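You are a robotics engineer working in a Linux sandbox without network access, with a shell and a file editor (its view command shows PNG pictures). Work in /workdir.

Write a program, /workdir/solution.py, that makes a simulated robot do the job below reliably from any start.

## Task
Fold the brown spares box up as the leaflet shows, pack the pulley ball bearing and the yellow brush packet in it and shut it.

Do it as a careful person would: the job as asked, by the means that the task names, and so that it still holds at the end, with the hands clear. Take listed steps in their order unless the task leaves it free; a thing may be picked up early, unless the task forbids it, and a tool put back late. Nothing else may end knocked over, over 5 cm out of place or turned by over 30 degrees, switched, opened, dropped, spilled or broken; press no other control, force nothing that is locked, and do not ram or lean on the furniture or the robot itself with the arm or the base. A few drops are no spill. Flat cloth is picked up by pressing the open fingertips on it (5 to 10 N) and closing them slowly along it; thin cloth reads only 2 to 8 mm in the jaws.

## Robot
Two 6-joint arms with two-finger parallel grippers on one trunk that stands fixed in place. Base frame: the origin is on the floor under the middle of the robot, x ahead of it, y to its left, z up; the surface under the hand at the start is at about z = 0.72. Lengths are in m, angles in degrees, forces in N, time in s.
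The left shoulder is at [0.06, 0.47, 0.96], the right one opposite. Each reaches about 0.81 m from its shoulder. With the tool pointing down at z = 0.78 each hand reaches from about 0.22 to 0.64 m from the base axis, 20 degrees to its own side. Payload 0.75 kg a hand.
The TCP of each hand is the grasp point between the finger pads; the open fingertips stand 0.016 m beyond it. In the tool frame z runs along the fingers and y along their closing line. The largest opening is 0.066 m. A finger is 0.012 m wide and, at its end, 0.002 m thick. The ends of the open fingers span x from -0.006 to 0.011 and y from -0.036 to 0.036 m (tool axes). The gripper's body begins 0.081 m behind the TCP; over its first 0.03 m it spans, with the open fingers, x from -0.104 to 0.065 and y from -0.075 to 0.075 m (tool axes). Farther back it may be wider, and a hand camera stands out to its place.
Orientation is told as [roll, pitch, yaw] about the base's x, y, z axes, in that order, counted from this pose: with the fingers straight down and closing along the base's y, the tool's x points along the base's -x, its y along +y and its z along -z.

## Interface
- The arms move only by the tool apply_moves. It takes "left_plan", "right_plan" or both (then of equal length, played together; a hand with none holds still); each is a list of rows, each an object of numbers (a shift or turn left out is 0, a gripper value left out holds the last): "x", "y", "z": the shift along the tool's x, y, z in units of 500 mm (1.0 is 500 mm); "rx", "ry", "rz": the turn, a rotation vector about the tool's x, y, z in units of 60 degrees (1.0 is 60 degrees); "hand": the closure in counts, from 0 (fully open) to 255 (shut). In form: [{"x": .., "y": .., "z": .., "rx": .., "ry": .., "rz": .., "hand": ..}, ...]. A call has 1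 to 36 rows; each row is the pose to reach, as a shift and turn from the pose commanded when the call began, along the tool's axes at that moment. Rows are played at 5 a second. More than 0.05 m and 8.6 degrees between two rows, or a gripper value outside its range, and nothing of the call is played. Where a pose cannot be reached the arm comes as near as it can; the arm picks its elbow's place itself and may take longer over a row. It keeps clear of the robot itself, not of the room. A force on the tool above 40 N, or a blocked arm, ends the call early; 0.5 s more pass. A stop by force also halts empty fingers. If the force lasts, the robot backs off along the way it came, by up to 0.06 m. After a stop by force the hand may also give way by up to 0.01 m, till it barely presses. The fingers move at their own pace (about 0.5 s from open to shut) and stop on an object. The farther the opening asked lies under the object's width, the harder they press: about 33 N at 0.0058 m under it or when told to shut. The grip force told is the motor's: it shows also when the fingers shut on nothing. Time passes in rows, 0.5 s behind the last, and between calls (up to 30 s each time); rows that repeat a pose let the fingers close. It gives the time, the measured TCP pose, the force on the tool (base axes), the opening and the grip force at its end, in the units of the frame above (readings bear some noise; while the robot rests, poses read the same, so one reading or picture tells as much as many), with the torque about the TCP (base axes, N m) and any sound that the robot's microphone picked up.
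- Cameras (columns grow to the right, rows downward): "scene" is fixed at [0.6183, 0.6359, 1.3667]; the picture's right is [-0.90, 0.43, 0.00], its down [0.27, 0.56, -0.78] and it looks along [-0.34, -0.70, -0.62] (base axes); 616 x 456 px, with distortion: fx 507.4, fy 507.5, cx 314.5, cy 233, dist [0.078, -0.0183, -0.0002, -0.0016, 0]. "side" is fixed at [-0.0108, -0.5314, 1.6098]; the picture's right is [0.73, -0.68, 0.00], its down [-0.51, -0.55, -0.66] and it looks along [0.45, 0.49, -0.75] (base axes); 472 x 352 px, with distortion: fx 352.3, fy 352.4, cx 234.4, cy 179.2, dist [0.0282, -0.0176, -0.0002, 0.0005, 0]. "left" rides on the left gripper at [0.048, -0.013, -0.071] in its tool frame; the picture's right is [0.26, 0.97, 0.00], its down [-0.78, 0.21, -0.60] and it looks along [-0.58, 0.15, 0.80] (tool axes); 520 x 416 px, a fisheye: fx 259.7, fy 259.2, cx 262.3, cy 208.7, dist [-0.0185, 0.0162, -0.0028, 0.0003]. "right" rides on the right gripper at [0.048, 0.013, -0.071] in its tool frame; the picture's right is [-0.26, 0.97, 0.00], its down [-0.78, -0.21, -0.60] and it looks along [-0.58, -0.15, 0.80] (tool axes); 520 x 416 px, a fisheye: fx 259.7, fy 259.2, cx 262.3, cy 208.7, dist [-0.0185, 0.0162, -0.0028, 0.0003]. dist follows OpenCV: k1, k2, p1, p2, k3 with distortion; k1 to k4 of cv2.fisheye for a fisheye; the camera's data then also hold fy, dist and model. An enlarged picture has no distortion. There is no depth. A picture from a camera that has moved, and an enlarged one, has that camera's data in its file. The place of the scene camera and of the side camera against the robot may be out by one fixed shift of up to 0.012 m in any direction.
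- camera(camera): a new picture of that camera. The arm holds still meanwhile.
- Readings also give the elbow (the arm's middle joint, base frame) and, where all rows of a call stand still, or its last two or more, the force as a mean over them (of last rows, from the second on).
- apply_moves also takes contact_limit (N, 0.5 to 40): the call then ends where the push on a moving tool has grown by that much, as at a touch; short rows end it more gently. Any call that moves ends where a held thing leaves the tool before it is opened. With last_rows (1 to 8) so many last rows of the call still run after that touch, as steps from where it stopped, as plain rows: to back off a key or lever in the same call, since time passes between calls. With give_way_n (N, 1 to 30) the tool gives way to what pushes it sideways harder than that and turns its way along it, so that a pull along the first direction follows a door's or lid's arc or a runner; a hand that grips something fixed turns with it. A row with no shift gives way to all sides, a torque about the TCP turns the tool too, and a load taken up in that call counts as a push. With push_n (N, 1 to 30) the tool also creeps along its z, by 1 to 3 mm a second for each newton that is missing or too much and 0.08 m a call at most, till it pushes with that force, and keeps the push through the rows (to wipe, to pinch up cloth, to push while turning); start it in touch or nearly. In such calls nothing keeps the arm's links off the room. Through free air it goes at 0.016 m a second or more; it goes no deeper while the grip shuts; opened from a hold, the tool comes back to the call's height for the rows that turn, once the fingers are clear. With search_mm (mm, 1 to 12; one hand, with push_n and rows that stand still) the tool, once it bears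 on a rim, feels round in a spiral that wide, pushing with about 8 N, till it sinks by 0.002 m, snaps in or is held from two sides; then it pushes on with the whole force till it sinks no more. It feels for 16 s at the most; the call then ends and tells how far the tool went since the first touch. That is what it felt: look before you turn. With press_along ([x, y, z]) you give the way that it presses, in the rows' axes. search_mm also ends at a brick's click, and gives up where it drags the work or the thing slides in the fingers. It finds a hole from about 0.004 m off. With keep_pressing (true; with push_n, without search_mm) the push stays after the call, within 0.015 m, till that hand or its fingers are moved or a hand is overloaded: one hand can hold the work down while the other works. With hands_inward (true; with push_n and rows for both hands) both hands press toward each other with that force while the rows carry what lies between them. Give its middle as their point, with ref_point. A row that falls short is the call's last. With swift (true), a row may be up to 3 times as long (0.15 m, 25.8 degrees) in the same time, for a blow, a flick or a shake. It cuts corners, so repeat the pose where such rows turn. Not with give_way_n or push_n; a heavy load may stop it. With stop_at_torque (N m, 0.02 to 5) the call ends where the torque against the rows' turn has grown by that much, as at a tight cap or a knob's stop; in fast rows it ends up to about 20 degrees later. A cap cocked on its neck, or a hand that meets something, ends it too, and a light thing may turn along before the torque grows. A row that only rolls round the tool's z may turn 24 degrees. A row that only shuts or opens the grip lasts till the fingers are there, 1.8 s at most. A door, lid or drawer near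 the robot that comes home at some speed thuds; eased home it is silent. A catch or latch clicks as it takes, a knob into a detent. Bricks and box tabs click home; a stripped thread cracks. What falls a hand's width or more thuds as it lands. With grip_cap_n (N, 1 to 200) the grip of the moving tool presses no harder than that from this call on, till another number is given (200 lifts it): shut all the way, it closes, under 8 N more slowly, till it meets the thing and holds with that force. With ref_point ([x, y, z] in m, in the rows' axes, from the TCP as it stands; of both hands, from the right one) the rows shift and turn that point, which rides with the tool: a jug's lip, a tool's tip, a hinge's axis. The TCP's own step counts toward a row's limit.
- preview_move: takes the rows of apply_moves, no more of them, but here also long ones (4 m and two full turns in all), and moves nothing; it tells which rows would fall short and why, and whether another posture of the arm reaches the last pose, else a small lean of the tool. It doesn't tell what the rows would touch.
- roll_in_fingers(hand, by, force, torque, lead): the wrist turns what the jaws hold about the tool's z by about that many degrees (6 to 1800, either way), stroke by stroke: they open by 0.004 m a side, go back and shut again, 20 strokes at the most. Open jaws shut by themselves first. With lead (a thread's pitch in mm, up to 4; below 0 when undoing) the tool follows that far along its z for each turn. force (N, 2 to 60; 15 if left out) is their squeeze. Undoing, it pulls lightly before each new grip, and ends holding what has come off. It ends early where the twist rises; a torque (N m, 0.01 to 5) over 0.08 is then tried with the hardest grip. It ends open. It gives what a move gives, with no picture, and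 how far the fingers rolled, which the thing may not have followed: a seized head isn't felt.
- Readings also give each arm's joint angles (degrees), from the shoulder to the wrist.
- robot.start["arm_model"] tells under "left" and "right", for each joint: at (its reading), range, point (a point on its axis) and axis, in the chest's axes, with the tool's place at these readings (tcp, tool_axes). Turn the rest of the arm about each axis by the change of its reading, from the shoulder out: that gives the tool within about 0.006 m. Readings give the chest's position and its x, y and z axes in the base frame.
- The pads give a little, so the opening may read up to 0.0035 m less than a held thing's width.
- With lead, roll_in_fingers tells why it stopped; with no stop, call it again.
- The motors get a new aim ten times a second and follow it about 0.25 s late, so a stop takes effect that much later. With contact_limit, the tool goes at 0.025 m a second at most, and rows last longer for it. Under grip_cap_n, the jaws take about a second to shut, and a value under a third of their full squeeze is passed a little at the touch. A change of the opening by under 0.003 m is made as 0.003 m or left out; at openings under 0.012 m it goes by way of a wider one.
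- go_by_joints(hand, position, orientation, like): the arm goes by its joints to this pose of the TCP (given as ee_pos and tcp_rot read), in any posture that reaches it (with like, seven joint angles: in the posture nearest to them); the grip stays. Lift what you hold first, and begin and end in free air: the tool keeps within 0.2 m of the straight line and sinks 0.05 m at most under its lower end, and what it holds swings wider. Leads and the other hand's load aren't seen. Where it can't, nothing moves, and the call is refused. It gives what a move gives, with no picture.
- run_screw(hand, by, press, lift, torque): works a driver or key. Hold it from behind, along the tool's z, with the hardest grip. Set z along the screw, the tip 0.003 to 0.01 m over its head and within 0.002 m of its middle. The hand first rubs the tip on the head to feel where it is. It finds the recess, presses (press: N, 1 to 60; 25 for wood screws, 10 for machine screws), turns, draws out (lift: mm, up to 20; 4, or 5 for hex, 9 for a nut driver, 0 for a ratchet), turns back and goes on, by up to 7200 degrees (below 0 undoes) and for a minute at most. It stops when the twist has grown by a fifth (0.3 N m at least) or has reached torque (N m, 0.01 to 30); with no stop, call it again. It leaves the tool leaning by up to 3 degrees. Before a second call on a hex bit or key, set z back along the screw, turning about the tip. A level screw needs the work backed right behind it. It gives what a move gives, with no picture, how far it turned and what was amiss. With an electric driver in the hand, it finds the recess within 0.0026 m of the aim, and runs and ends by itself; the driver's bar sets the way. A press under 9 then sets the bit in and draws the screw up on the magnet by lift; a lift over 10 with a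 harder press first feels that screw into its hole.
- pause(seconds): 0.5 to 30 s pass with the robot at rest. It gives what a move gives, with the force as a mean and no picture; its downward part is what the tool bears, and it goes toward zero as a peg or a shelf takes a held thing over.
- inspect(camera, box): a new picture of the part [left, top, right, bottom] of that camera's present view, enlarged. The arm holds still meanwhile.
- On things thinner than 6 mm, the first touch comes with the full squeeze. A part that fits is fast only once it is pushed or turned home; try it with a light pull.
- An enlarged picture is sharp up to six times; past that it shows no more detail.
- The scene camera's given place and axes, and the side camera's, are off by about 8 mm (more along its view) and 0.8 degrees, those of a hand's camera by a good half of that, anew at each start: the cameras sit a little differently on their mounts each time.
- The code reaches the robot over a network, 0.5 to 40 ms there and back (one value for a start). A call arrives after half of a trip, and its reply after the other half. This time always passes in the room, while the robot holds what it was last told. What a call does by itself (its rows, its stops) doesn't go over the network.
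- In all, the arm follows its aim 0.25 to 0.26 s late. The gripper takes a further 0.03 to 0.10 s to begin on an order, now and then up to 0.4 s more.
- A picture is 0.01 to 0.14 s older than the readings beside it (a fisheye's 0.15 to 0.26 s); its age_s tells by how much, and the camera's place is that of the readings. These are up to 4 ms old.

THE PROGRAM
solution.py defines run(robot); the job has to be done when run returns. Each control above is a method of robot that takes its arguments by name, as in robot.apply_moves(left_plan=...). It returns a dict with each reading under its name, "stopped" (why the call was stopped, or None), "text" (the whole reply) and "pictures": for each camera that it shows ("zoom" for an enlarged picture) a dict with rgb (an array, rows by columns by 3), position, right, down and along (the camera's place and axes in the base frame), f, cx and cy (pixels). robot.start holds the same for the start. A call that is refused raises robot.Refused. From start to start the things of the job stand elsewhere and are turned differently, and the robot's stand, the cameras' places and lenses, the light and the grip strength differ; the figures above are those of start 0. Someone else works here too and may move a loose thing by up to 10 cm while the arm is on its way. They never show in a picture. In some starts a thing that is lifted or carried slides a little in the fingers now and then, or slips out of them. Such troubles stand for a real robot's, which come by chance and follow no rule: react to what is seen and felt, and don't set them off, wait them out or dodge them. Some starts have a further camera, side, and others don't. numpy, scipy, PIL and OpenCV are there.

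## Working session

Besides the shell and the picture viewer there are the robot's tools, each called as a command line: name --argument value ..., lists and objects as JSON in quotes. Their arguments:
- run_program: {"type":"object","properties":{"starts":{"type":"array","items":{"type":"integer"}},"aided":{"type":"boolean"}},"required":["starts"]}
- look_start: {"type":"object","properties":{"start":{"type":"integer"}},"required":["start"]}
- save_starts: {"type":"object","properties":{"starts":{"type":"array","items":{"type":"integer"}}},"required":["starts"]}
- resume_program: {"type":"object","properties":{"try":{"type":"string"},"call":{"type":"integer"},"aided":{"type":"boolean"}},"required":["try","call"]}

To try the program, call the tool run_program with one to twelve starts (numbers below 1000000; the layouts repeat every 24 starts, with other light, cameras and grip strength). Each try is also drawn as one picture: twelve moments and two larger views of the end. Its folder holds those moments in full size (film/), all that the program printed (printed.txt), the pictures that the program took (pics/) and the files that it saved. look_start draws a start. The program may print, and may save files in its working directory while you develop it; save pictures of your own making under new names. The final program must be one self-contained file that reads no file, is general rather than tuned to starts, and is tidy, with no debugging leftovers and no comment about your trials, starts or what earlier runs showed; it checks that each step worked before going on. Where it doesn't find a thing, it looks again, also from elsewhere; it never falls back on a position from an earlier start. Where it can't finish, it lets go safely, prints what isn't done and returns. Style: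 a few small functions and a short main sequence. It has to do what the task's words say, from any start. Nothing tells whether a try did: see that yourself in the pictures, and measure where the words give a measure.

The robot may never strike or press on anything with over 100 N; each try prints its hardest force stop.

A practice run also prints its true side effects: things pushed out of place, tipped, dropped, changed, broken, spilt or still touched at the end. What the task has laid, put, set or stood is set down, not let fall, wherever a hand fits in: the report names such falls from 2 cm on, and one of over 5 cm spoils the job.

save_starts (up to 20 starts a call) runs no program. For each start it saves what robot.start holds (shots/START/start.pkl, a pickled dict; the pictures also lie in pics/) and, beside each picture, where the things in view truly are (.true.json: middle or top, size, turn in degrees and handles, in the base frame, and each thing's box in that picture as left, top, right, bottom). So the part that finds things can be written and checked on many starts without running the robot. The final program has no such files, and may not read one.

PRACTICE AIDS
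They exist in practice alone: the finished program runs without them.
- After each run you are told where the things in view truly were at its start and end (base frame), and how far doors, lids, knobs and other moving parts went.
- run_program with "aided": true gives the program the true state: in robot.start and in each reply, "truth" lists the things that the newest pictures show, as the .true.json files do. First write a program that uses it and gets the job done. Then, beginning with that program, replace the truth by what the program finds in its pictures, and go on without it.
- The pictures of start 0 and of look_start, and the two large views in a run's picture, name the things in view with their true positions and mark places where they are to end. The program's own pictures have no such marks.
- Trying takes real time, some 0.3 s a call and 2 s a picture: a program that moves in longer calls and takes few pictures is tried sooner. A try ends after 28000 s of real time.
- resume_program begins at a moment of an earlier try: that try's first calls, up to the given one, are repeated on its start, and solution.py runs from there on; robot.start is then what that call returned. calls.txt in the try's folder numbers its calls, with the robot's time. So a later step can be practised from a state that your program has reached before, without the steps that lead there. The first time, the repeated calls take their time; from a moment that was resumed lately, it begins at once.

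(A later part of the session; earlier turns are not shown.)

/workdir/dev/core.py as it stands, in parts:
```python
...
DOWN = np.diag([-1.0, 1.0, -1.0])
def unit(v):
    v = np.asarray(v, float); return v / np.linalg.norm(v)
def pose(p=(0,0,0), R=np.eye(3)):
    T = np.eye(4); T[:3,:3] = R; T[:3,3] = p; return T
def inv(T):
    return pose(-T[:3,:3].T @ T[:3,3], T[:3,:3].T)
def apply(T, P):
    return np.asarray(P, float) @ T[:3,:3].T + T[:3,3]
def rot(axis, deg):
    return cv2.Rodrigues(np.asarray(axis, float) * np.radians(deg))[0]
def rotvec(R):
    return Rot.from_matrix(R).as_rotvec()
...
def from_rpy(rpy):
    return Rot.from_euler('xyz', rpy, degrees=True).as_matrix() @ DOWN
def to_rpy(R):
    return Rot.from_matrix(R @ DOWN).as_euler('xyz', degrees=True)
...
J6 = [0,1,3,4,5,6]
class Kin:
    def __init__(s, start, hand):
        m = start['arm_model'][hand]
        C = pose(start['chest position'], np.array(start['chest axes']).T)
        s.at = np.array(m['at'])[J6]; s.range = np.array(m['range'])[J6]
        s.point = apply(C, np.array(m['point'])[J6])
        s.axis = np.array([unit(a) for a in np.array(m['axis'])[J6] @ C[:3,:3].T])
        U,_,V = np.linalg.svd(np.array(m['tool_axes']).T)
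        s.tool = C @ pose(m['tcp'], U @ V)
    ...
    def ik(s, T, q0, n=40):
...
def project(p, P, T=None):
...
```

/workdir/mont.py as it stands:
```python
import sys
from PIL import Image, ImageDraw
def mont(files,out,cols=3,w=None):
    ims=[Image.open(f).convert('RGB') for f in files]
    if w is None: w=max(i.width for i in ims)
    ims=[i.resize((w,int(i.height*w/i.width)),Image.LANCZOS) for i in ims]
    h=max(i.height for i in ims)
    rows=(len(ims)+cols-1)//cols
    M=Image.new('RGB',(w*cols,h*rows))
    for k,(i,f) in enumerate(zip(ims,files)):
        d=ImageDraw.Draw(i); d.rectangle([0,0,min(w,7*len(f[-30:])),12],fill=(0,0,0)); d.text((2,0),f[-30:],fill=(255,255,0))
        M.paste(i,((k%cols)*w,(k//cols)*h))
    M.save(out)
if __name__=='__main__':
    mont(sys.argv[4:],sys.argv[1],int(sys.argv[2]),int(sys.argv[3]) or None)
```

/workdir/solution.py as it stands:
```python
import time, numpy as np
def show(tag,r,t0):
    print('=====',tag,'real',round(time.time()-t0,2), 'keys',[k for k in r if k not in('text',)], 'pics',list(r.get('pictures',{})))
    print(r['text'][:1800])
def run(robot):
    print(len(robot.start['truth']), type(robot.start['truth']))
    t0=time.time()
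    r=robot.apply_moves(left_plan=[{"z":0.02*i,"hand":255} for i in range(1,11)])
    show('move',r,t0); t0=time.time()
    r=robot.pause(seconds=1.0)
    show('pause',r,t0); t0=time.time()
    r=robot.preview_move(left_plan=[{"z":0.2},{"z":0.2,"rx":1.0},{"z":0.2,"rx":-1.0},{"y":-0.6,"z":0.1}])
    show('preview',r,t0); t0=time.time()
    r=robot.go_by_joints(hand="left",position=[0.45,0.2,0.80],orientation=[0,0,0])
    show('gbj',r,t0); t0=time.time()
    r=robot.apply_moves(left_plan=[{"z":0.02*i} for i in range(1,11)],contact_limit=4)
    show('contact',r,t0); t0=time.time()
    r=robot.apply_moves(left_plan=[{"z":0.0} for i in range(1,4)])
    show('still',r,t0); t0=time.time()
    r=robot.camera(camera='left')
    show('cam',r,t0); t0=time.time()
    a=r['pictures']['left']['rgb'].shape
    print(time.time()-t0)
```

View /tmp/m.png

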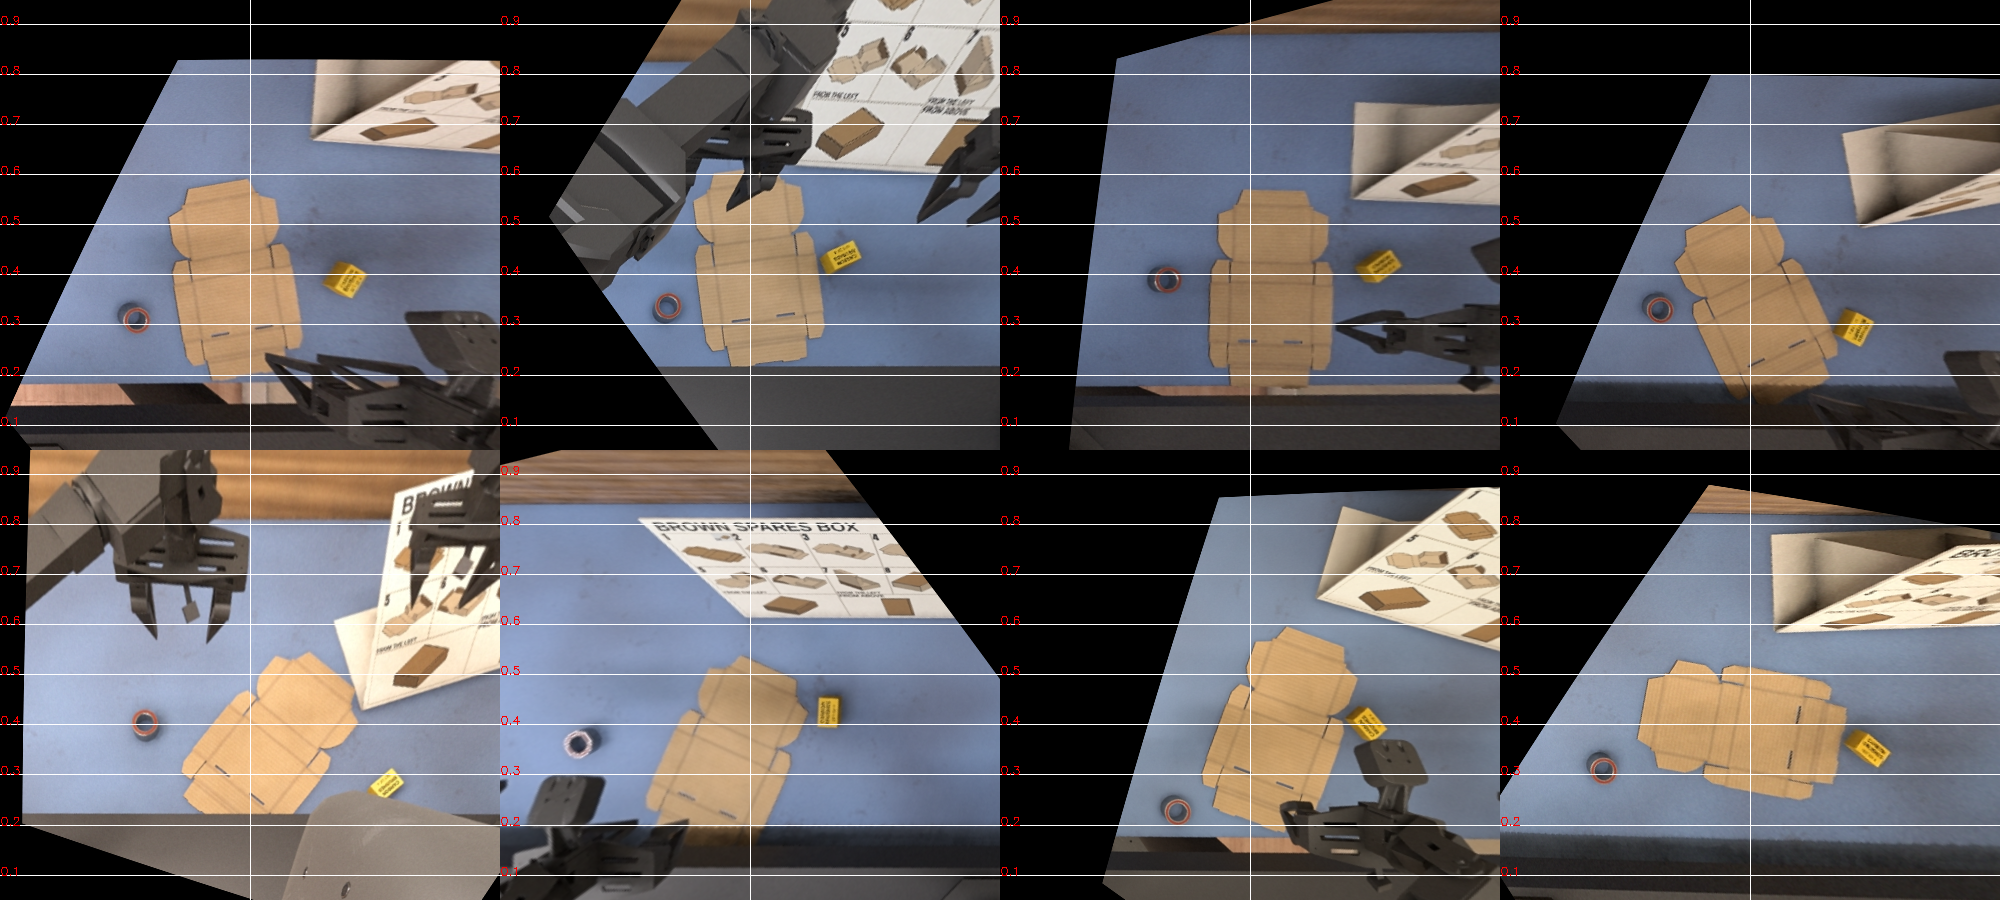

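```bash
cd /workdir; cat > dev/bot.py <<'E'
HANDS=('left','right')
def between(A,B,t):
    return pose(A[:3,3]+(B[:3,3]-A[:3,3])*t, cv2.Rodrigues(rotvec(B[:3,:3]@A[:3,:3].T)*t)[0]@A[:3,:3])
def counts(opening): return float(np.clip(255*(1-opening/0.066),0,255))
class Bot:
    def __init__(s, robot):
        s.r=robot; s.kin={h:Kin(robot.start,h) for h in HANDS} if 'arm_model' in robot.start else pickle.load(open('/workdir/dev/kin.pkl','rb'))
        s.cmd={}; s.log=[]; s.truth={}; s.npic=0; s.pics=[]
        s.take(robot.start)
        s.cmd={h:s.read[h].copy() for h in HANDS}
    def take(s,r):
        if 'truth' in r:
            for t in r['truth']: s.truth[t['name'].replace('brown spares box ','')]=t
        if 'left_ee_pos' not in r: return r
        s.last=r
        s.read={h:pose(r[h+'_ee_pos'],from_rpy(r[h+'_tcp_rot'])) for h in HANDS}
        s.q={h:np.array(r[h+'_joint angles'])[J6] for h in HANDS}
        s.log.append(dict({k:v for k,v in r.items() if k not in('pictures',)},cmd={h:T.copy() for h,T in s.cmd.items()}))
        if r.get('stopped'): print('STOP',r['stopped'])
        for k in r:
            if 'sound' in k or 'short' in k or 'hear' in k: print('  *',k,r[k])
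        return r
    def joints(s,h,T,like=None):
        kw={} if like is None else dict(like=[float(v) for v in np.insert(like,2,0)])
        r=s.r.go_by_joints(hand=h,position=[float(v) for v in T[:3,3]],orientation=[float(v) for v in to_rpy(T[:3,:3])],**kw)
        s.cmd[h]=T.copy(); return s.take(r)
    def rows(s,grip={},hold=0,kw={},**paths):
        n=max(len(p) for p in paths.values())+hold
        paths={h:list(p)+[p[-1]]*(n-len(p)) for h,p in paths.items()}
        for i in range(0,n,36):
            plans={}
            for h,p in paths.items():
                rows=[]
                for T in p[i:i+36]:
                    D=inv(s.cmd[h])@T
                    row=dict(zip(('x','y','z','rx','ry','rz'),map(float,np.r_[D[:3,3]/0.5,np.degrees(rotvec(D[:3,:3]))/60])))
                    if h in grip: row['hand']=counts(grip[h])
                    rows.append(row)
                plans[h+'_plan']=rows
            r=s.r.apply_moves(**plans,**kw)
            for h,p in paths.items(): s.cmd[h]=p[i:i+36][-1].copy()
            s.take(r)
            if r['stopped']: break
        return r
    def line(s,A,targets,step=0.02,turn=7):
        out=[]
        for B in targets:
            n=max(1,int(np.ceil(max(np.linalg.norm(B[:3,3]-A[:3,3])/step,np.degrees(np.linalg.norm(rotvec(B[:3,:3]@A[:3,:3].T)))/turn))))
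            out+=[between(A,B,(i+1)/n) for i in range(n)]; A=B
        return out
    def move(s,step=0.02,turn=7,grip={},hold=0,kw={},**tg):
        return s.rows(grip=grip,hold=hold,kw=kw,**{h:s.line(s.cmd[h],T if isinstance(T,list) else [T],step,turn) for h,T in tg.items()})
    def pic(s,cam,box=None,tag=''):
        r=s.r.camera(camera=cam) if box is None else s.r.inspect(camera=cam,box=[int(v) for v in box])
        s.take(r); p=list(r['pictures'].values())[0]
        s.pics.append(dict(p,cam=cam,tag=tag,read={h:T.copy() for h,T in s.read.items()},q=dict(s.q),cmd={h:T.copy() for h,T in s.cmd.items()},truth=dict(s.truth),opening={h:s.last[h+'_opening'] for h in HANDS}))
        return p
    def zoom(s,cam,P,size,tag=''):
        p=s.r.start['pictures'][cam]; c=project(p,P); w=size*p['f']/np.linalg.norm(P-p['position'])/2; H,W=p['rgb'].shape[:2]; h=w*H/W
        c=np.clip(c,[w,h],[W-w,H-h])
        return s.pic(cam,[c[0]-w,c[1]-h,c[0]+w,c[1]+h],tag)
    def save(s):
        pickle.dump(dict(log=s.log,pics=s.pics,start=s.r.start),open('data.pkl','wb'))
    def boxpose(s):
        b=s.truth['brown spares box']; return pose([*b['centre'][:2],0.72],rot(Z,b['yaw']+90))
    def angles(s):
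        return ' '.join('%s=%.0f'%(''.join(w[0] for w in n.split())+n[-1],t['now']) for n,t in s.truth.items() if 'now' in t and abs(t['now'])>=0.5)
    def state(s,h,tag=''):
        r=s.last
        print(tag,h[0],'cmd',(s.cmd[h][:3,3]*1000).round(1),'err',((s.read[h][:3,3]-s.cmd[h][:3,3])*1000).round(1),'F',r.get(h+'_mean force',r[h+'_force']),'op',r[h+'_opening'],s.angles())
def aim(z, y):
    z=unit(z); y=unit(np.asarray(y,float)-np.dot(y,z)*z); return np.array([np.cross(y,z),y,z]).T
def tilted(azim, tilt, spin=0):
    """fingers lean by tilt from straight down, pointing toward azim; spin 0: closing line level, camera underneath"""
    return rot(Z,azim)@rot(Y,-tilt)@rot(Z,spin)@DOWN
E
cat > build.sh <<'E'
#!/bin/bash
# usage: build.sh exp.py
cd /workdir; cat dev/core.py dev/bot.py "$@" > solution.py
cat >> solution.py <<'F'
def run(robot):
    b=Bot(robot)
    try: main(b)
    finally:
        b.save(); print(' '*1500)
F
E
chmod +x build.sh
cat > dev/e1.py <<'E'
def main(b):
    B=b.boxpose()
    b.joints('left',pose([0.36,0.36,0.95],tilted(-20,0)))
    b.joints('right',pose([0.30,-0.30,0.95],tilted(30,0)))
    b.zoom('scene',apply(B,[0.05,0,0]),0.46,'all')
    for u in(-0.07,0.16):
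        b.zoom('scene',apply(B,[u,0,0]),0.27,'part')
    rng=np.random.default_rng(0)
    for h,sg in(('left',1),('right',-1)):
        for i in range(16):
            while True:
                az=-sg*rng.uniform(0,100); tl=rng.uniform(0,45); sp=rng.uniform(-90,90)
                T=pose(apply(B,[rng.uniform(0,0.15),rng.uniform(-.08,.08),rng.uniform(0.06,0.2)]),tilted(az,tl,sp))
                q,e=b.kin[h].ik(T,b.q[h])
                if e<1e-3 and q[2]>15 and abs(q[4])>20 and abs(q[3])<90 and q[1]<65: break
            b.move(**{h:T},step=0.03,hold=2)
            b.pic(h,tag='cal')
        b.move(**{h:pose([0.30,sg*0.30,0.95],tilted(-sg*30,0))},step=0.04)
    # press test
    T=pose(apply(B,[0,0,0.05]),tilted(-50,20))
    b.move(left=T,grip={'left':0},hold=2); b.state('left')
    for z in list(np.arange(0.034,-0.009,-0.003))+list(np.arange(-0.005,0.04,0.005)):
        T[2,3]=0.72+z; b.move(left=T,hold=2); b.state('left')
    T=pose([0.36,0.05,0.86],tilted(0,0))
    for g in (0,0.066):
      for sp in (0,90):
        b.move(left=pose([0.36,0.05,0.86],tilted(0,0,-sp)),grip={'left':g},hold=2)
        b.zoom('scene',T[:3,3]+[0,0,0.06],0.3,'hand'); b.pic('left',tag='fingers')
E
./build.sh dev/e1.py
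```

```text
(no output)
```

run_program --starts '[3]' --aided true

```text
start 3: the program ran to its end; ended at 165 s after 108 calls; force stops 1, the hardest at 40 N; side effects: none; picture: runs/005_start3/film.png
truly, at the start (base frame, m): brown spares box middle [0.324, -0.033, 0.721], turned -92.0 degrees; pulley ball bearing middle [0.393, 0.183, 0.731], turned 169.0 degrees; brown spares box inside top [0.325, -0.033, 0.723], turned -92.0 degrees; yellow brush packet middle [0.416, -0.233, 0.731], turned -55.0 degrees; brown spares box right back ear middle [0.401, -0.136, 0.721], turned to 0.0 degrees (shut 90.0, open 0.0); brown spares box right side middle [0.32, -0.134, 0.721], turned to 0.0 degrees (shut 90.0, open 0.0); brown spares box right lid wing middle [0.48, -0.129, 0.721], turned to 0.0 degrees (shut 90.0, open 0.0); brown spares box left side middle [0.327, 0.068, 0.721], turned to 0.0 degrees (shut 90.0, open 0.0); brown spares box right front ear middle [0.238, -0.131, 0.721], turned to -0.0 degrees (shut 90.0, open 0.0); brown spares box left back ear middle [0.407, 0.065, 0.721], turned to 0.0 degrees (shut 90.0, open 0.0); brown spares box back wall middle [0.405, -0.035, 0.721], turned to -0.0 degrees (shut 90.0, open 0.0); brown spares box left front ear middle [0.244, 0.071, 0.721], turned to -0.0 degrees (shut 90.0, open 0.0); brown spares box lid middle [0.481, -0.038, 0.721], turned to -0.0 degrees (shut 90.0, open 0.0); brown spares box left lid wing middle [0.486, 0.053, 0.721], turned to 0.0 degrees (shut 90.0, open 0.0); brown spares box front wall middle [0.242, -0.03, 0.721], turned to -0.0 degrees (shut 90.0, open 0.0); brown spares box wall top middle [0.219, -0.03, 0.721], turned to -0.0 degrees (shut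 90.0, open 0.0)
truly, at the end (base frame, m): brown spares box middle [0.332, -0.047, 0.721], turned -92.0 degrees; pulley ball bearing middle [0.393, 0.183, 0.731], turned 169.0 degrees; brown spares box inside top [0.334, -0.047, 0.723], turned -92.0 degrees; yellow brush packet middle [0.416, -0.233, 0.731], turned -55.0 degrees; brown spares box left side middle [0.336, 0.054, 0.722], turned to 0.1 degrees (shut 90.0, open 0.0); brown spares box left back ear middle [0.416, 0.051, 0.722], turned to 0.1 degrees (shut 90.0, open 0.0); brown spares box left front ear middle [0.253, 0.057, 0.722], turned to 0.0 degrees (shut 90.0, open 0.0); brown spares box back wall middle [0.413, -0.05, 0.722], turned to 0.0 degrees (shut 90.0, open 0.0); brown spares box left lid wing middle [0.495, 0.039, 0.722], turned to 0.0 degrees (shut 90.0, open 0.0); brown spares box front wall middle [0.251, -0.044, 0.722], turned to 0.0 degrees (shut 90.0, open 0.0); brown spares box lid middle [0.489, -0.053, 0.722], turned to -0.0 degrees (shut 90.0, open 0.0); brown spares box wall top middle [0.228, -0.043, 0.722], turned to -0.0 degrees (shut 90.0, open 0.0); brown spares box inner wall middle [0.205, -0.042, 0.722], turned to -0.0 degrees (shut 90.0, open 0.0); brown spares box right side middle [0.328, -0.148, 0.722], turned to 0.1 degrees (shut 90.0, open 0.0); brown spares box right back ear middle [0.409, -0.15, 0.722], turned to 0.3 degrees (shut 90.0, open 0.0); brown spares box lid flap middle [0.561, -0.055, 0.721], turned to 0.0 degrees (shut 90.0, open 0.0)
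truly, parts that move: brown spares box right back ear turns from 90 (shut) to 0 (open) degrees: 0 at the start, 0 to 0.3 on the way, 0.3 at the end; brown spares box right side turns from 90 (shut) to 0 (open) degrees: 0 at the start, 0 to 0.1 on the way, 0.1 at the end; brown spares box right lid wing turns from 90 (shut) to 0 (open) degrees: 0 at the start, 0 to 0 on the way, 0 at the end; brown spares box left side turns from 90 (shut) to 0 (open) degrees: 0 at the start, 0 to 0.1 on the way, 0.1 at the end; brown spares box right front ear turns from 90 (shut) to 0 (open) degrees: -0 at the start, -0 to -0 on the way, 0 at the end; brown spares box left back ear turns from 90 (shut) to 0 (open) degrees: 0 at the start, 0 to 0.1 on the way, 0.1 at the end; brown spares box back wall turns from 90 (shut) to 0 (open) degrees: -0 at the start, -0 to 0.1 on the way, 0 at the end; brown spares box left front ear turns from 90 (shut) to 0 (open) degrees: -0 at the start, -0 to -0 on the way, 0 at the end
TOP stopped in row 2 (left hand): the force on the tool passed its limit at 40 N (the readings are from after the stop); the commanded pose is now the measured one
 l cmd [324. -33. 715.] err [ 5.  -8.2 27.8] F [-0.8, 3.1, 1.1] op 0.0 
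 l cmd [324. -33. 712.] err [ 4.9 -8.2 30.8] F [-3.53, 6.13, 3.07] op 0.0 
 l cmd [324. -33. 715.] err [ 4.9 -8.1 27.8] F [-2.36, 4.41, 0.84] op 0.0 
 l cmd [324. -33. 720.] err [ 4.3 -7.3 22.9] F [2.56, -5.51, -3.17] op 0.0 
 l cmd [324. -33. 725.] err [ 4.3 -6.9 18.1] F [6.5, -13.14, -8.08] op 0.0 
 l cmd [324. -33. 730.] err [ 4.1 -5.9 17.6] F [6.32, -14.02, -8.5] op 0.0 
 l cmd [324. -33. 735.] err [ 3.8 -5.5 17.7] F [6.62, -13.67, -7.95] op 0.0 
 l cmd [324. -33. 740.] err [ 3.6 -5.3 17.3] F [5.37, -11.41, -7.33] op 0.0 
 l cmd [324. -33. 745.] err [ 3.7 -5.3 16.7] F [5.62, -12.67, -7.93] op 0.0 
 l cmd [324. -33. 750.] err [ 3.9 -5.  16.3] F [5.64, -11.78, -7.51] op 0.0 
 l cmd [324. -33. 755.] err [ 4.  -5.2 16.6] F [6.74, -13.17, -7.22] op 0.0
```

```bash
cd /workdir; d=$(ls -d runs/*|tail -1); ls $d; cat $d/printed.txt | cut -c1-200
```

```text
calls.txt
data.pkl
film
film.png
pics
printed.txt
solution.py
 l cmd [324. -33. 770.] err [-2.4  6.2 -7.7] F [-5.13, 11.56, 3.25] op 0.0 
 l cmd [324. -33. 754.] err [-2.5  7.1 -8.2] F [-4.79, 10.15, 4.44] op 0.0 
 l cmd [324. -33. 751.] err [-2.9  7.  -8.1] F [-4.31, 9.68, 4.91] op 0.0 
 l cmd [324. -33. 748.] err [-2.3  6.5 -5.7] F [-5.21, 11.22, 7.42] op 0.0 
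 l cmd [324. -33. 745.] err [-1.7  4.9 -2.8] F [-5.99, 12.36, 10.63] op 0.0 
 l cmd [324. -33. 742.] err [-0.9  3.6  0.3] F [-6.52, 12.93, 13.31] op 0.0 
 l cmd [324. -33. 739.] err [-0.2  2.2  3.2] F [-6.46, 13.31, 16.46] op 0.0 
 l cmd [324. -33. 736.] err [0.4 1.  6.1] F [-6.54, 13.86, 18.98] op 0.0 
 l cmd [324. -33. 733.] err [ 2.2 -2.2  9.3] F [-5.83, 11.77, 20.4] op 0.0 
 l cmd [324. -33. 730.] err [ 2.4 -2.9 12.2] F [-6.89, 14.51, 23.31] op 0.0 
 l cmd [324. -33. 727.] err [ 3.  -3.7 15.2] F [-7.28, 14.77, 25.34] op 0.0 
 l cmd [324. -33. 724.] err [ 3.9 -5.3 18.2] F [-8.46, 17.07, 28.36] op 0.0 
 l cmd [324. -33. 721.] err [ 4.1 -6.1 21.1] F [-9.24, 18.44, 30.33] op 0.0 
 l cmd [324. -33. 718.] err [ 4.9 -7.2 24.2] F [-9.74, 18.43, 32.14] op 0.0 
STOP stopped in row 2 (left hand): the force on the tool passed its limit at 40 N (the readings are from after the stop); the commanded pose is now the measured one
 l cmd [324. -33. 715.] err [ 5.  -8.2 27.8] F [-0.8, 3.1, 1.1] op 0.0 
 l cmd [324. -33. 712.] err [ 4.9 -8.2 30.8] F [-3.53, 6.13, 3.07] op 0.0 
 l cmd [324. -33. 715.] err [ 4.9 -8.1 27.8] F [-2.36, 4.41, 0.84] op 0.0 
 l cmd [324. -33. 720.] err [ 4.3 -7.3 22.9] F [2.56, -5.51, -3.17] op 0.0 
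 l cmd [324. -33. 725.] err [ 4.3 -6.9 18.1] F [6.5, -13.14, -8.08] op 0.0 
 l cmd [324. -33. 730.] err [ 4.1 -5.9 17.6] F [6.32, -14.02, -8.5] op 0.0 
 l cmd [324. -33. 735.] err [ 3.8 -5.5 17.7] F [6.62, -13.67, -7.95] op 0.0 
 l cmd [324. -33. 740.] err [ 3.6 -5.3 17.3] F [5.37, -11.41, -7.33] op 0.0 
 l cmd [324. -33. 745.] err [ 3.7 -5.3 16.7] F [5.62, -12.67, -7.93] op 0.0 
 l cmd [324. -33. 750.] err [ 3.9 -5.  16.3] F [5.64, -11.78, -7.51] op 0.0 
 l cmd [324. -33. 755.] err [ 4.  -5.2 16.6] F [6.74, -13.17, -7.22] op 0.0 
                                                                                                                                                                                                        
```

```bash
cd /workdir; cat > build.sh <<'E'
#!/bin/bash
# usage: build.sh exp.py
cd /workdir; cat dev/core.py dev/bot.py "$@" > solution.py
cat >> solution.py <<'F'
def run(robot):
    import contextlib, traceback
    with open('log.txt','w') as f, contextlib.redirect_stdout(f):
        b=Bot(robot)
        try: main(b)
        except Exception: traceback.print_exc(file=f)
        b.save()
F
E
cat > /tmp/a.py <<'E'
import sys; sys.path.insert(0,'/workdir/dev')
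from core import *
np.set_printoptions(suppress=True,linewidth=200)
D=pickle.load(open('runs/005_start3/data.pkl','rb'))
K={h:Kin(D['start'],h) for h in('left','right')}
pickle.dump(K,open('dev/kin0.pkl','wb'))
for h in K:
    prev=None
    for L in D['log'][1:]:
        if h not in L['cmd']: continue
        q=np.array(L[h+'_joint angles'])[J6]; qc,e=K[h].ik(L['cmd'][h],q)
        if prev is not None and np.abs(qc-prev).max()>0.1 and L['clock']<132:
            print(h[0],'dq',(qc-prev).round(0),'err',(q-qc).round(2),'q',q.round(0))
        prev=qc
E
python /tmp/a.py; d=runs/005_start3; python mont.py /tmp/m.png 3 640 $(ls $d/pics/*zoom.png) $(ls $d/pics/*left.png | tail -2)
```

```text
l dq [ 39.  33. -37.   1.  -7. -88.] err [-0.1   0.54  0.55 -0.07  0.11  0.17] q [ 59.  30.  79.   1.  61. -88.]
l dq [-13.  18.  -0.  19. -36.  65.] err [-0.1   0.66  0.55 -0.14  0.32  0.06] q [ 46.  48.  78.  20.  25. -23.]
l dq [ 11.  -6. -11. -19.  47.  35.] err [ 0.04  1.85  1.34 -0.09 -0.53 -0.09] q [56. 43. 68.  1. 71. 12.]
l dq [  6.  -6.  11. -14. -19. -57.] err [-0.2   2.01 -0.04  0.25  0.21  0.19] q [ 63.  37.  77. -13.  53. -45.]
l dq [-15.  18. -34.  17.  15. 120.] err [ 0.11  0.7   0.57 -0.17 -0.02 -0.12] q [48. 54. 44.  4. 67. 75.]
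l dq [   4.    1.    8.    1.   -8. -160.] err [-0.07  0.6   0.1  -0.22  0.24  0.35] q [ 52.  54.  51.   6.  59. -85.]
l dq [ 15. -13.  41. -60. -19. 236.] err [-0.19  0.53  0.6   0.01 -0.15  0.  ] q [ 67.  41.  92. -54.  40. 151.]
l dq [  4. -12.  -3.   6.   4. -94.] err [-0.08  1.97  0.96 -0.19 -0.18  0.34] q [ 70.  31.  89. -49.  44.  57.]
l dq [-11.  -2.   2.  21. -21. -20.] err [ 0.11  2.03  0.03 -0.24  0.34  0.3 ] q [ 60.  28.  91. -27.  24.  37.]
l dq [ -8.  19. -36.  43.  42. -38.] err [-0.11  0.66  0.72  0.01 -0.12 -0.2 ] q [51. 46. 55. 16. 66. -2.]
l dq [  6.  15. -24. -26.  -8.  59.] err [-0.03  0.39  1.5   0.07 -0.57  0.08] q [ 57.  61.  31. -10.  57.  57.]
l dq [ -21.  -26.   48.   58.   -6. -226.] err [ 0.16  1.69  0.98 -0.08 -0.2  -0.15] q [  36.   36.   78.   47.   51. -170.]
l dq [ 14.   1.  -1. -13. -15.  75.] err [-0.06  0.63  1.02  0.14  0.27 -0.26] q [ 50.  36.  77.  34.  36. -95.]
l dq [ 21.   9.   8. -78.  11. 211.] err [-0.19  0.42  0.74  0.07 -0.07 -0.1 ] q [ 70.  44.  85. -43.  47. 116.]
l dq [-15.  -8.  11.  60. -18. -72.] err [-0.05  2.05 -0.11  0.01 -0.19  0.07] q [55. 38. 94. 16. 29. 44.]
l dq [  5.  24. -54. -26.  33.  69.] err [0.08 0.69 0.75 0.07 0.05 0.08] q [ 60.  61.  41.  -9.  62. 113.]
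l dq [ -25.  -68.   80.    9.    5. -107.] err [ 0.19  1.5  -0.65 -0.   -0.    0.32] q [ 36.  -6. 120.   0.  67.   6.]
l dq [ 29.  53. -41.  -8. -31.  14.] err [-0.07  0.43  0.52  0.25  0.39 -0.15] q [64. 46. 80. -8. 36. 20.]
l dq [-0.  2. -0. -0. -2.  0.] err [-0.07  0.45  0.53  0.11  0.64  0.01] q [64. 48. 80. -8. 35. 20.]
l dq [-0.  0. -0. -0. -0.  0.] err [-0.07  0.49  0.57  0.18  0.66  0.03] q [64. 48. 80. -8. 35. 20.]
l dq [-0.  0. -0. -0. -0.  0.] err [-0.07  0.22  0.51  0.15  0.77 -0.06] q [64. 48. 80. -8. 34. 20.]
l dq [-0.  0. -0. -0. -0.  0.] err [-0.07  0.05  0.27  0.12  0.88 -0.14] q [64. 48. 80. -8. 34. 20.]
l dq [-0.  0. -0. -0. -0.  0.] err [-0.07 -0.22  0.22  0.09  0.89 -0.13] q [64. 48. 79. -9. 34. 20.]
r dq [ -7. -21.  31.  -0. -11. -36.] err [ 0.18  1.16  0.1   0.1  -0.01  0.25] q [ 36.  -7. 121.   0.  67.   6.]
r dq [ 18.  47. -49.   7.  -6.  24.] err [ 0.05  0.18  1.16 -0.28 -0.13  0.09] q [54. 39. 73.  6. 62. 30.]
r dq [ -1.  -1.   2.  10. -15. -29.] err [ 0.04  0.92  0.11 -0.11  0.32  0.18] q [52. 39. 74. 16. 47.  0.]
r dq [ -2.  16. -20.  -3.  14. -61.] err [ 0.12  0.44  0.89  0.15 -0.19  0.17] q [ 50.  55.  55.  14.  60. -61.]
r dq [  2. -20.  22. -28.  -1. 194.] err [ 0.09  1.66  0.85  0.05 -0.02 -0.09] q [ 53.  36.  77. -15.  60. 134.]
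r dq [ -14.   11.   -4.   38.  -10. -168.] err [ 0.01  0.47  0.62 -0.06  0.13 -0.05] q [ 38.  46.  72.  23.  50. -35.]
r dq [  5.   3. -17.   8.   4. -54.] err [-0.31  0.48  0.85 -0.27  0.08 -0.04] q [ 43.  49.  55.  31.  54. -89.]
r dq [  7.   5.  -0. -24.  10. 114.] err [-0.09  0.49  0.74 -0.15 -0.26 -0.16] q [50. 54. 55.  7. 63. 25.]
r dq [  -4.  -24.   26.   -7.    2. -119.] err [ 0.12  1.95  0.27  0.23 -0.04  0.15] q [ 46.  32.  80.   1.  66. -94.]
r dq [  5.   9.   5.  29. -25.  59.] err [-0.17  0.3   0.37 -0.06 -0.09 -0.28] q [ 51.  40.  85.  30.  41. -35.]
r dq [  7. -17.  14. -30.  -9. -48.] err [-0.22  1.93 -0.08  0.32  0.44 -0.05] q [ 58.  24.  99.   0.  32. -83.]
r dq [ -9.  35. -48.  16.  25. -37.] err [-0.01  0.43  0.72 -0.22  0.01  0.19] q [  48.   57.   51.   16.   57. -120.]
r dq [  3.  -6.   7. -18.  12.  98.] err [ 0.07  1.68  0.54  0.07 -0.09 -0.14] q [ 51.  53.  58.  -2.  68. -22.]
r dq [  0. -18.  16.   7. -10. -34.] err [ 0.12  1.88  0.64 -0.4  -0.07  0.26] q [ 51.  36.  75.   4.  58. -56.]
r dq [  3.   2.  -6. -26.   0. 164.] err [-0.1   0.24  1.25  0.07 -0.48  0.3 ] q [ 54.  36.  70. -21.  58. 108.]
r dq [ 10.   2.  14. -31. -20. -80.] err [-0.21  0.47 -0.27  0.41  0.27  0.01] q [ 65.  38.  83. -52.  39.  28.]
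r dq [ -17.   11.   -9.   94.    3. -105.] err [ 0.17  0.25  0.97 -0.41 -0.28  0.55] q [ 48.  48.  75.  42.  42. -77.]
r dq [-12. -56.  46. -42.  25.  82.] err [-0.02  1.46 -0.2   0.3  -0.21 -0.25] q [ 35.  -6. 120.   0.  67.   5.]
```

View /tmp/m.png

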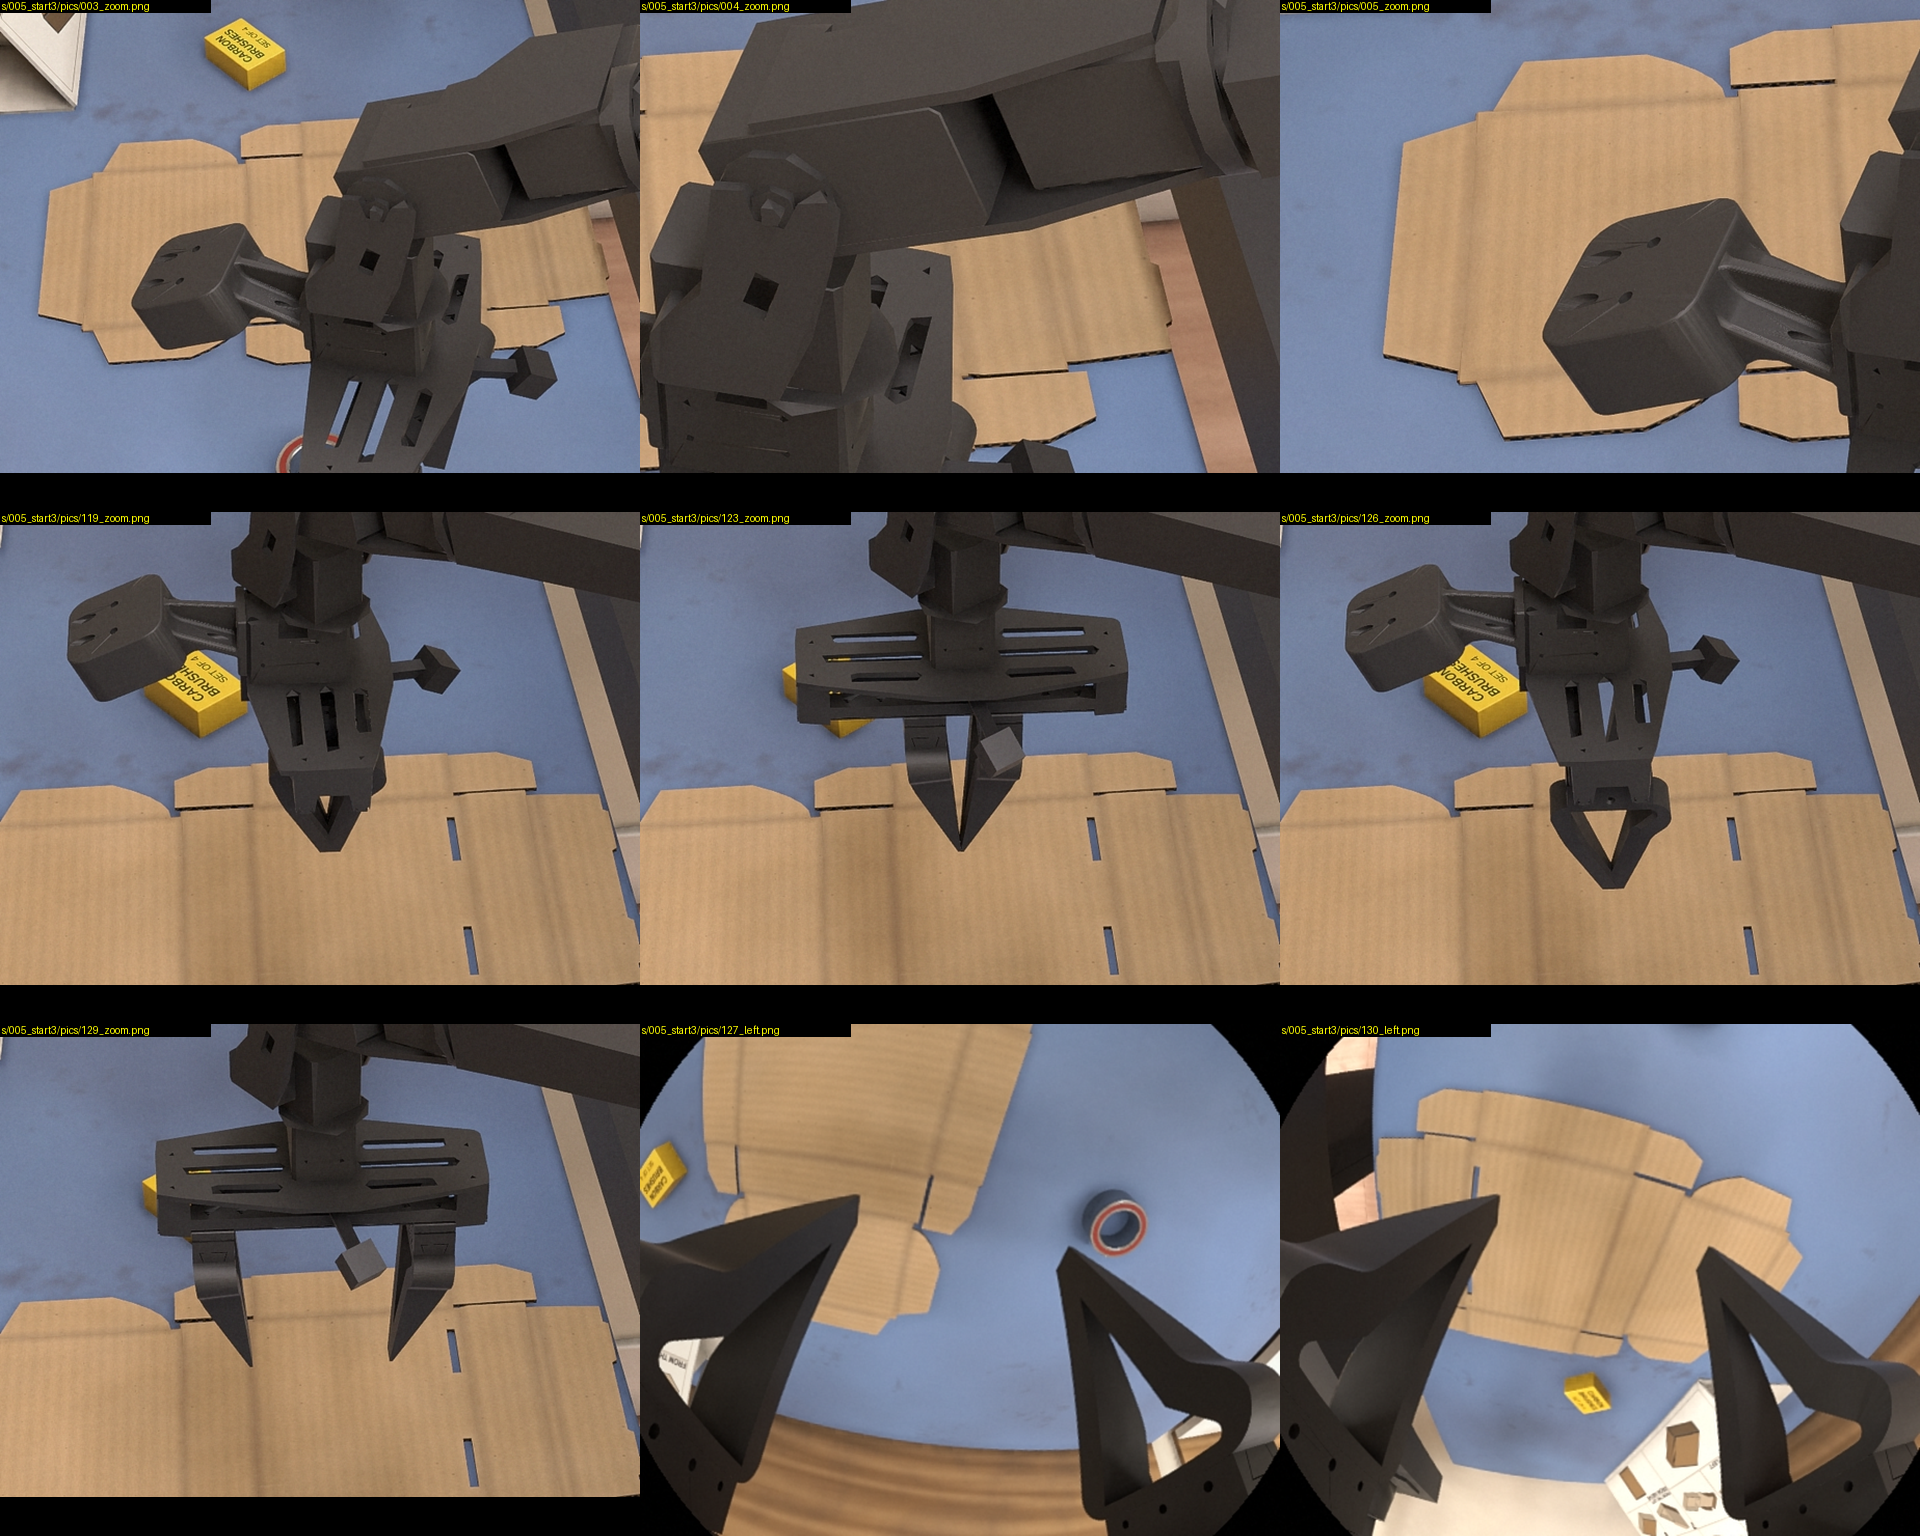

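```bash
cd /workdir; cat > dev/e2.py <<'E'
def main(b):
    B=b.boxpose()
    b.joints('left',pose([0.25,0.15,1.15],tilted(-60,60)))
    b.joints('right',pose([0.30,-0.30,1.0],tilted(30,0)))
    b.zoom('scene',apply(B,[0.05,0,0]),0.46,'all')
    for u in(-0.07,0.05,0.16):
        b.zoom('scene',apply(B,[u,0,0]),0.27,'part')
E
./build.sh dev/e2.py
```

```text
(no output)
```

run_program --starts '[16]' --aided true

```text
start 16: the program ran to its end; ended at 4 s after 6 calls; force stops 0; side effects: none; picture: runs/006_start16/film.png
truly, at the start (base frame, m): brown spares box middle [0.357, 0.027, 0.721], turned -75.0 degrees; pulley ball bearing middle [0.447, 0.229, 0.731], turned 38.0 degrees; brown spares box inside top [0.359, 0.028, 0.723], turned -75.0 degrees; yellow brush packet middle [0.342, -0.221, 0.731], turned 172.0 degrees; brown spares box right side middle [0.383, -0.07, 0.721], turned to 0.0 degrees (shut 90.0, open 0.0); brown spares box right front ear middle [0.304, -0.091, 0.721], turned to -0.0 degrees (shut 90.0, open 0.0); brown spares box right back ear middle [0.461, -0.049, 0.721], turned to 0.0 degrees (shut 90.0, open 0.0); brown spares box right lid wing middle [0.535, -0.019, 0.721], turned to 0.0 degrees (shut 90.0, open 0.0); brown spares box front wall middle [0.279, 0.006, 0.721], turned to -0.0 degrees (shut 90.0, open 0.0); brown spares box back wall middle [0.436, 0.049, 0.721], turned to -0.0 degrees (shut 90.0, open 0.0); brown spares box wall top middle [0.256, 0.001, 0.721], turned to -0.0 degrees (shut 90.0, open 0.0); brown spares box inner wall middle [0.235, -0.005, 0.721], turned to 0.0 degrees (shut 90.0, open 0.0); brown spares box left side middle [0.331, 0.125, 0.721], turned to 0.0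 degrees (shut 90.0, open 0.0); brown spares box left front ear middle [0.251, 0.104, 0.721], turned to -0.0 degrees (shut 90.0, open 0.0); brown spares box left back ear middle [0.409, 0.146, 0.721], turned to 0.0 degrees (shut 90.0, open 0.0); brown spares box lid middle [0.509, 0.068, 0.721], turned to -0.0 degrees (shut 90.0, open 0.0)
truly, at the end (base frame, m): brown spares box middle [0.357, 0.027, 0.721], turned -75.0 degrees; pulley ball bearing middle [0.447, 0.229, 0.731], turned 38.0 degrees; brown spares box inside top [0.359, 0.028, 0.723], turned -75.0 degrees; yellow brush packet middle [0.342, -0.221, 0.731], turned 172.0 degrees; brown spares box right front ear middle [0.304, -0.091, 0.721], turned to -0.0 degrees (shut 90.0, open 0.0); brown spares box right side middle [0.383, -0.07, 0.721], turned to 0.0 degrees (shut 90.0, open 0.0); brown spares box right back ear middle [0.461, -0.049, 0.721], turned to 0.0 degrees (shut 90.0, open 0.0); brown spares box inner wall middle [0.235, -0.005, 0.721], turned to 0.0 degrees (shut 90.0, open 0.0); brown spares box wall top middle [0.256, 0.001, 0.721], turned to -0.0 degrees (shut 90.0, open 0.0); brown spares box front wall middle [0.279, 0.006, 0.721], turned to -0.0 degrees (shut 90.0, open 0.0); brown spares box left front ear middle [0.251, 0.104, 0.721], turned to -0.0 degrees (shut 90.0, open 0.0); brown spares box left side middle [0.331, 0.125, 0.721], turned to 0.0 degrees (shut 90.0, open 0.0)
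truly, parts that move: brown spares box right side turns from 90 (shut) to 0 (open) degrees: 0 at the start, 0 to 0 on the way, 0 at the end; brown spares box right front ear turns from 90 (shut) to 0 (open) degrees: -0 at the start, -0 to -0 on the way, -0 at the end; brown spares box right back ear turns from 90 (shut) to 0 (open) degrees: 0 at the start, 0 to 0 on the way, 0 at the end; brown spares box right lid wing turns from 90 (shut) to 0 (open) degrees: 0 at the start, 0 to 0 on the way, 0 at the end; brown spares box front wall turns from 90 (shut) to 0 (open) degrees: -0 at the start, -0 to -0 on the way, -0 at the end; brown spares box back wall turns from 90 (shut) to 0 (open) degrees: -0 at the start, -0 to -0 on the way, -0 at the end; brown spares box wall top turns from 90 (shut) to 0 (open) degrees: -0 at the start, -0 to -0 on the way, -0 at the end; brown spares box inner wall turns from 90 (shut) to 0 (open) degrees: 0 at the start, 0 to 0 on the way, 0 at the end
```

```bash
cd /workdir; d=$(ls -d runs/*|tail -1); cat $d/log.txt; cat > /tmp/a.py <<E
import sys; sys.path.insert(0,'/workdir/dev')
from core import *
D=pickle.load(open('$d/data.pkl','rb'))
t=D['pics'][0]['truth']['brown spares box']; B=pose([*t['centre'][:2],0.72],rot(Z,t['yaw']+90))
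s=0.00025
us=np.arange(-0.17,0.27,s); vs=np.arange(0.14,-0.14,-s)
P=np.stack(np.broadcast_arrays(us[None,:],vs[:,None],0.003),-1)
out=np.zeros(P.shape,'u1')
for p in D['pics']:
    uv=project(p,apply(B,P)).astype('f4'); im=cv2.remap(p['rgb'],uv[...,0],uv[...,1],cv2.INTER_CUBIC)
    m=(uv[...,0]>3)&(uv[...,0]<612)&(uv[...,1]>3)&(uv[...,1]<452)
    out[m]=im[m]
np.save('/tmp/rect.npy',out)
cv2.imwrite('/tmp/m.png',out[...,::-1])
E
python /tmp/a.py
```

```text
(no output)
```

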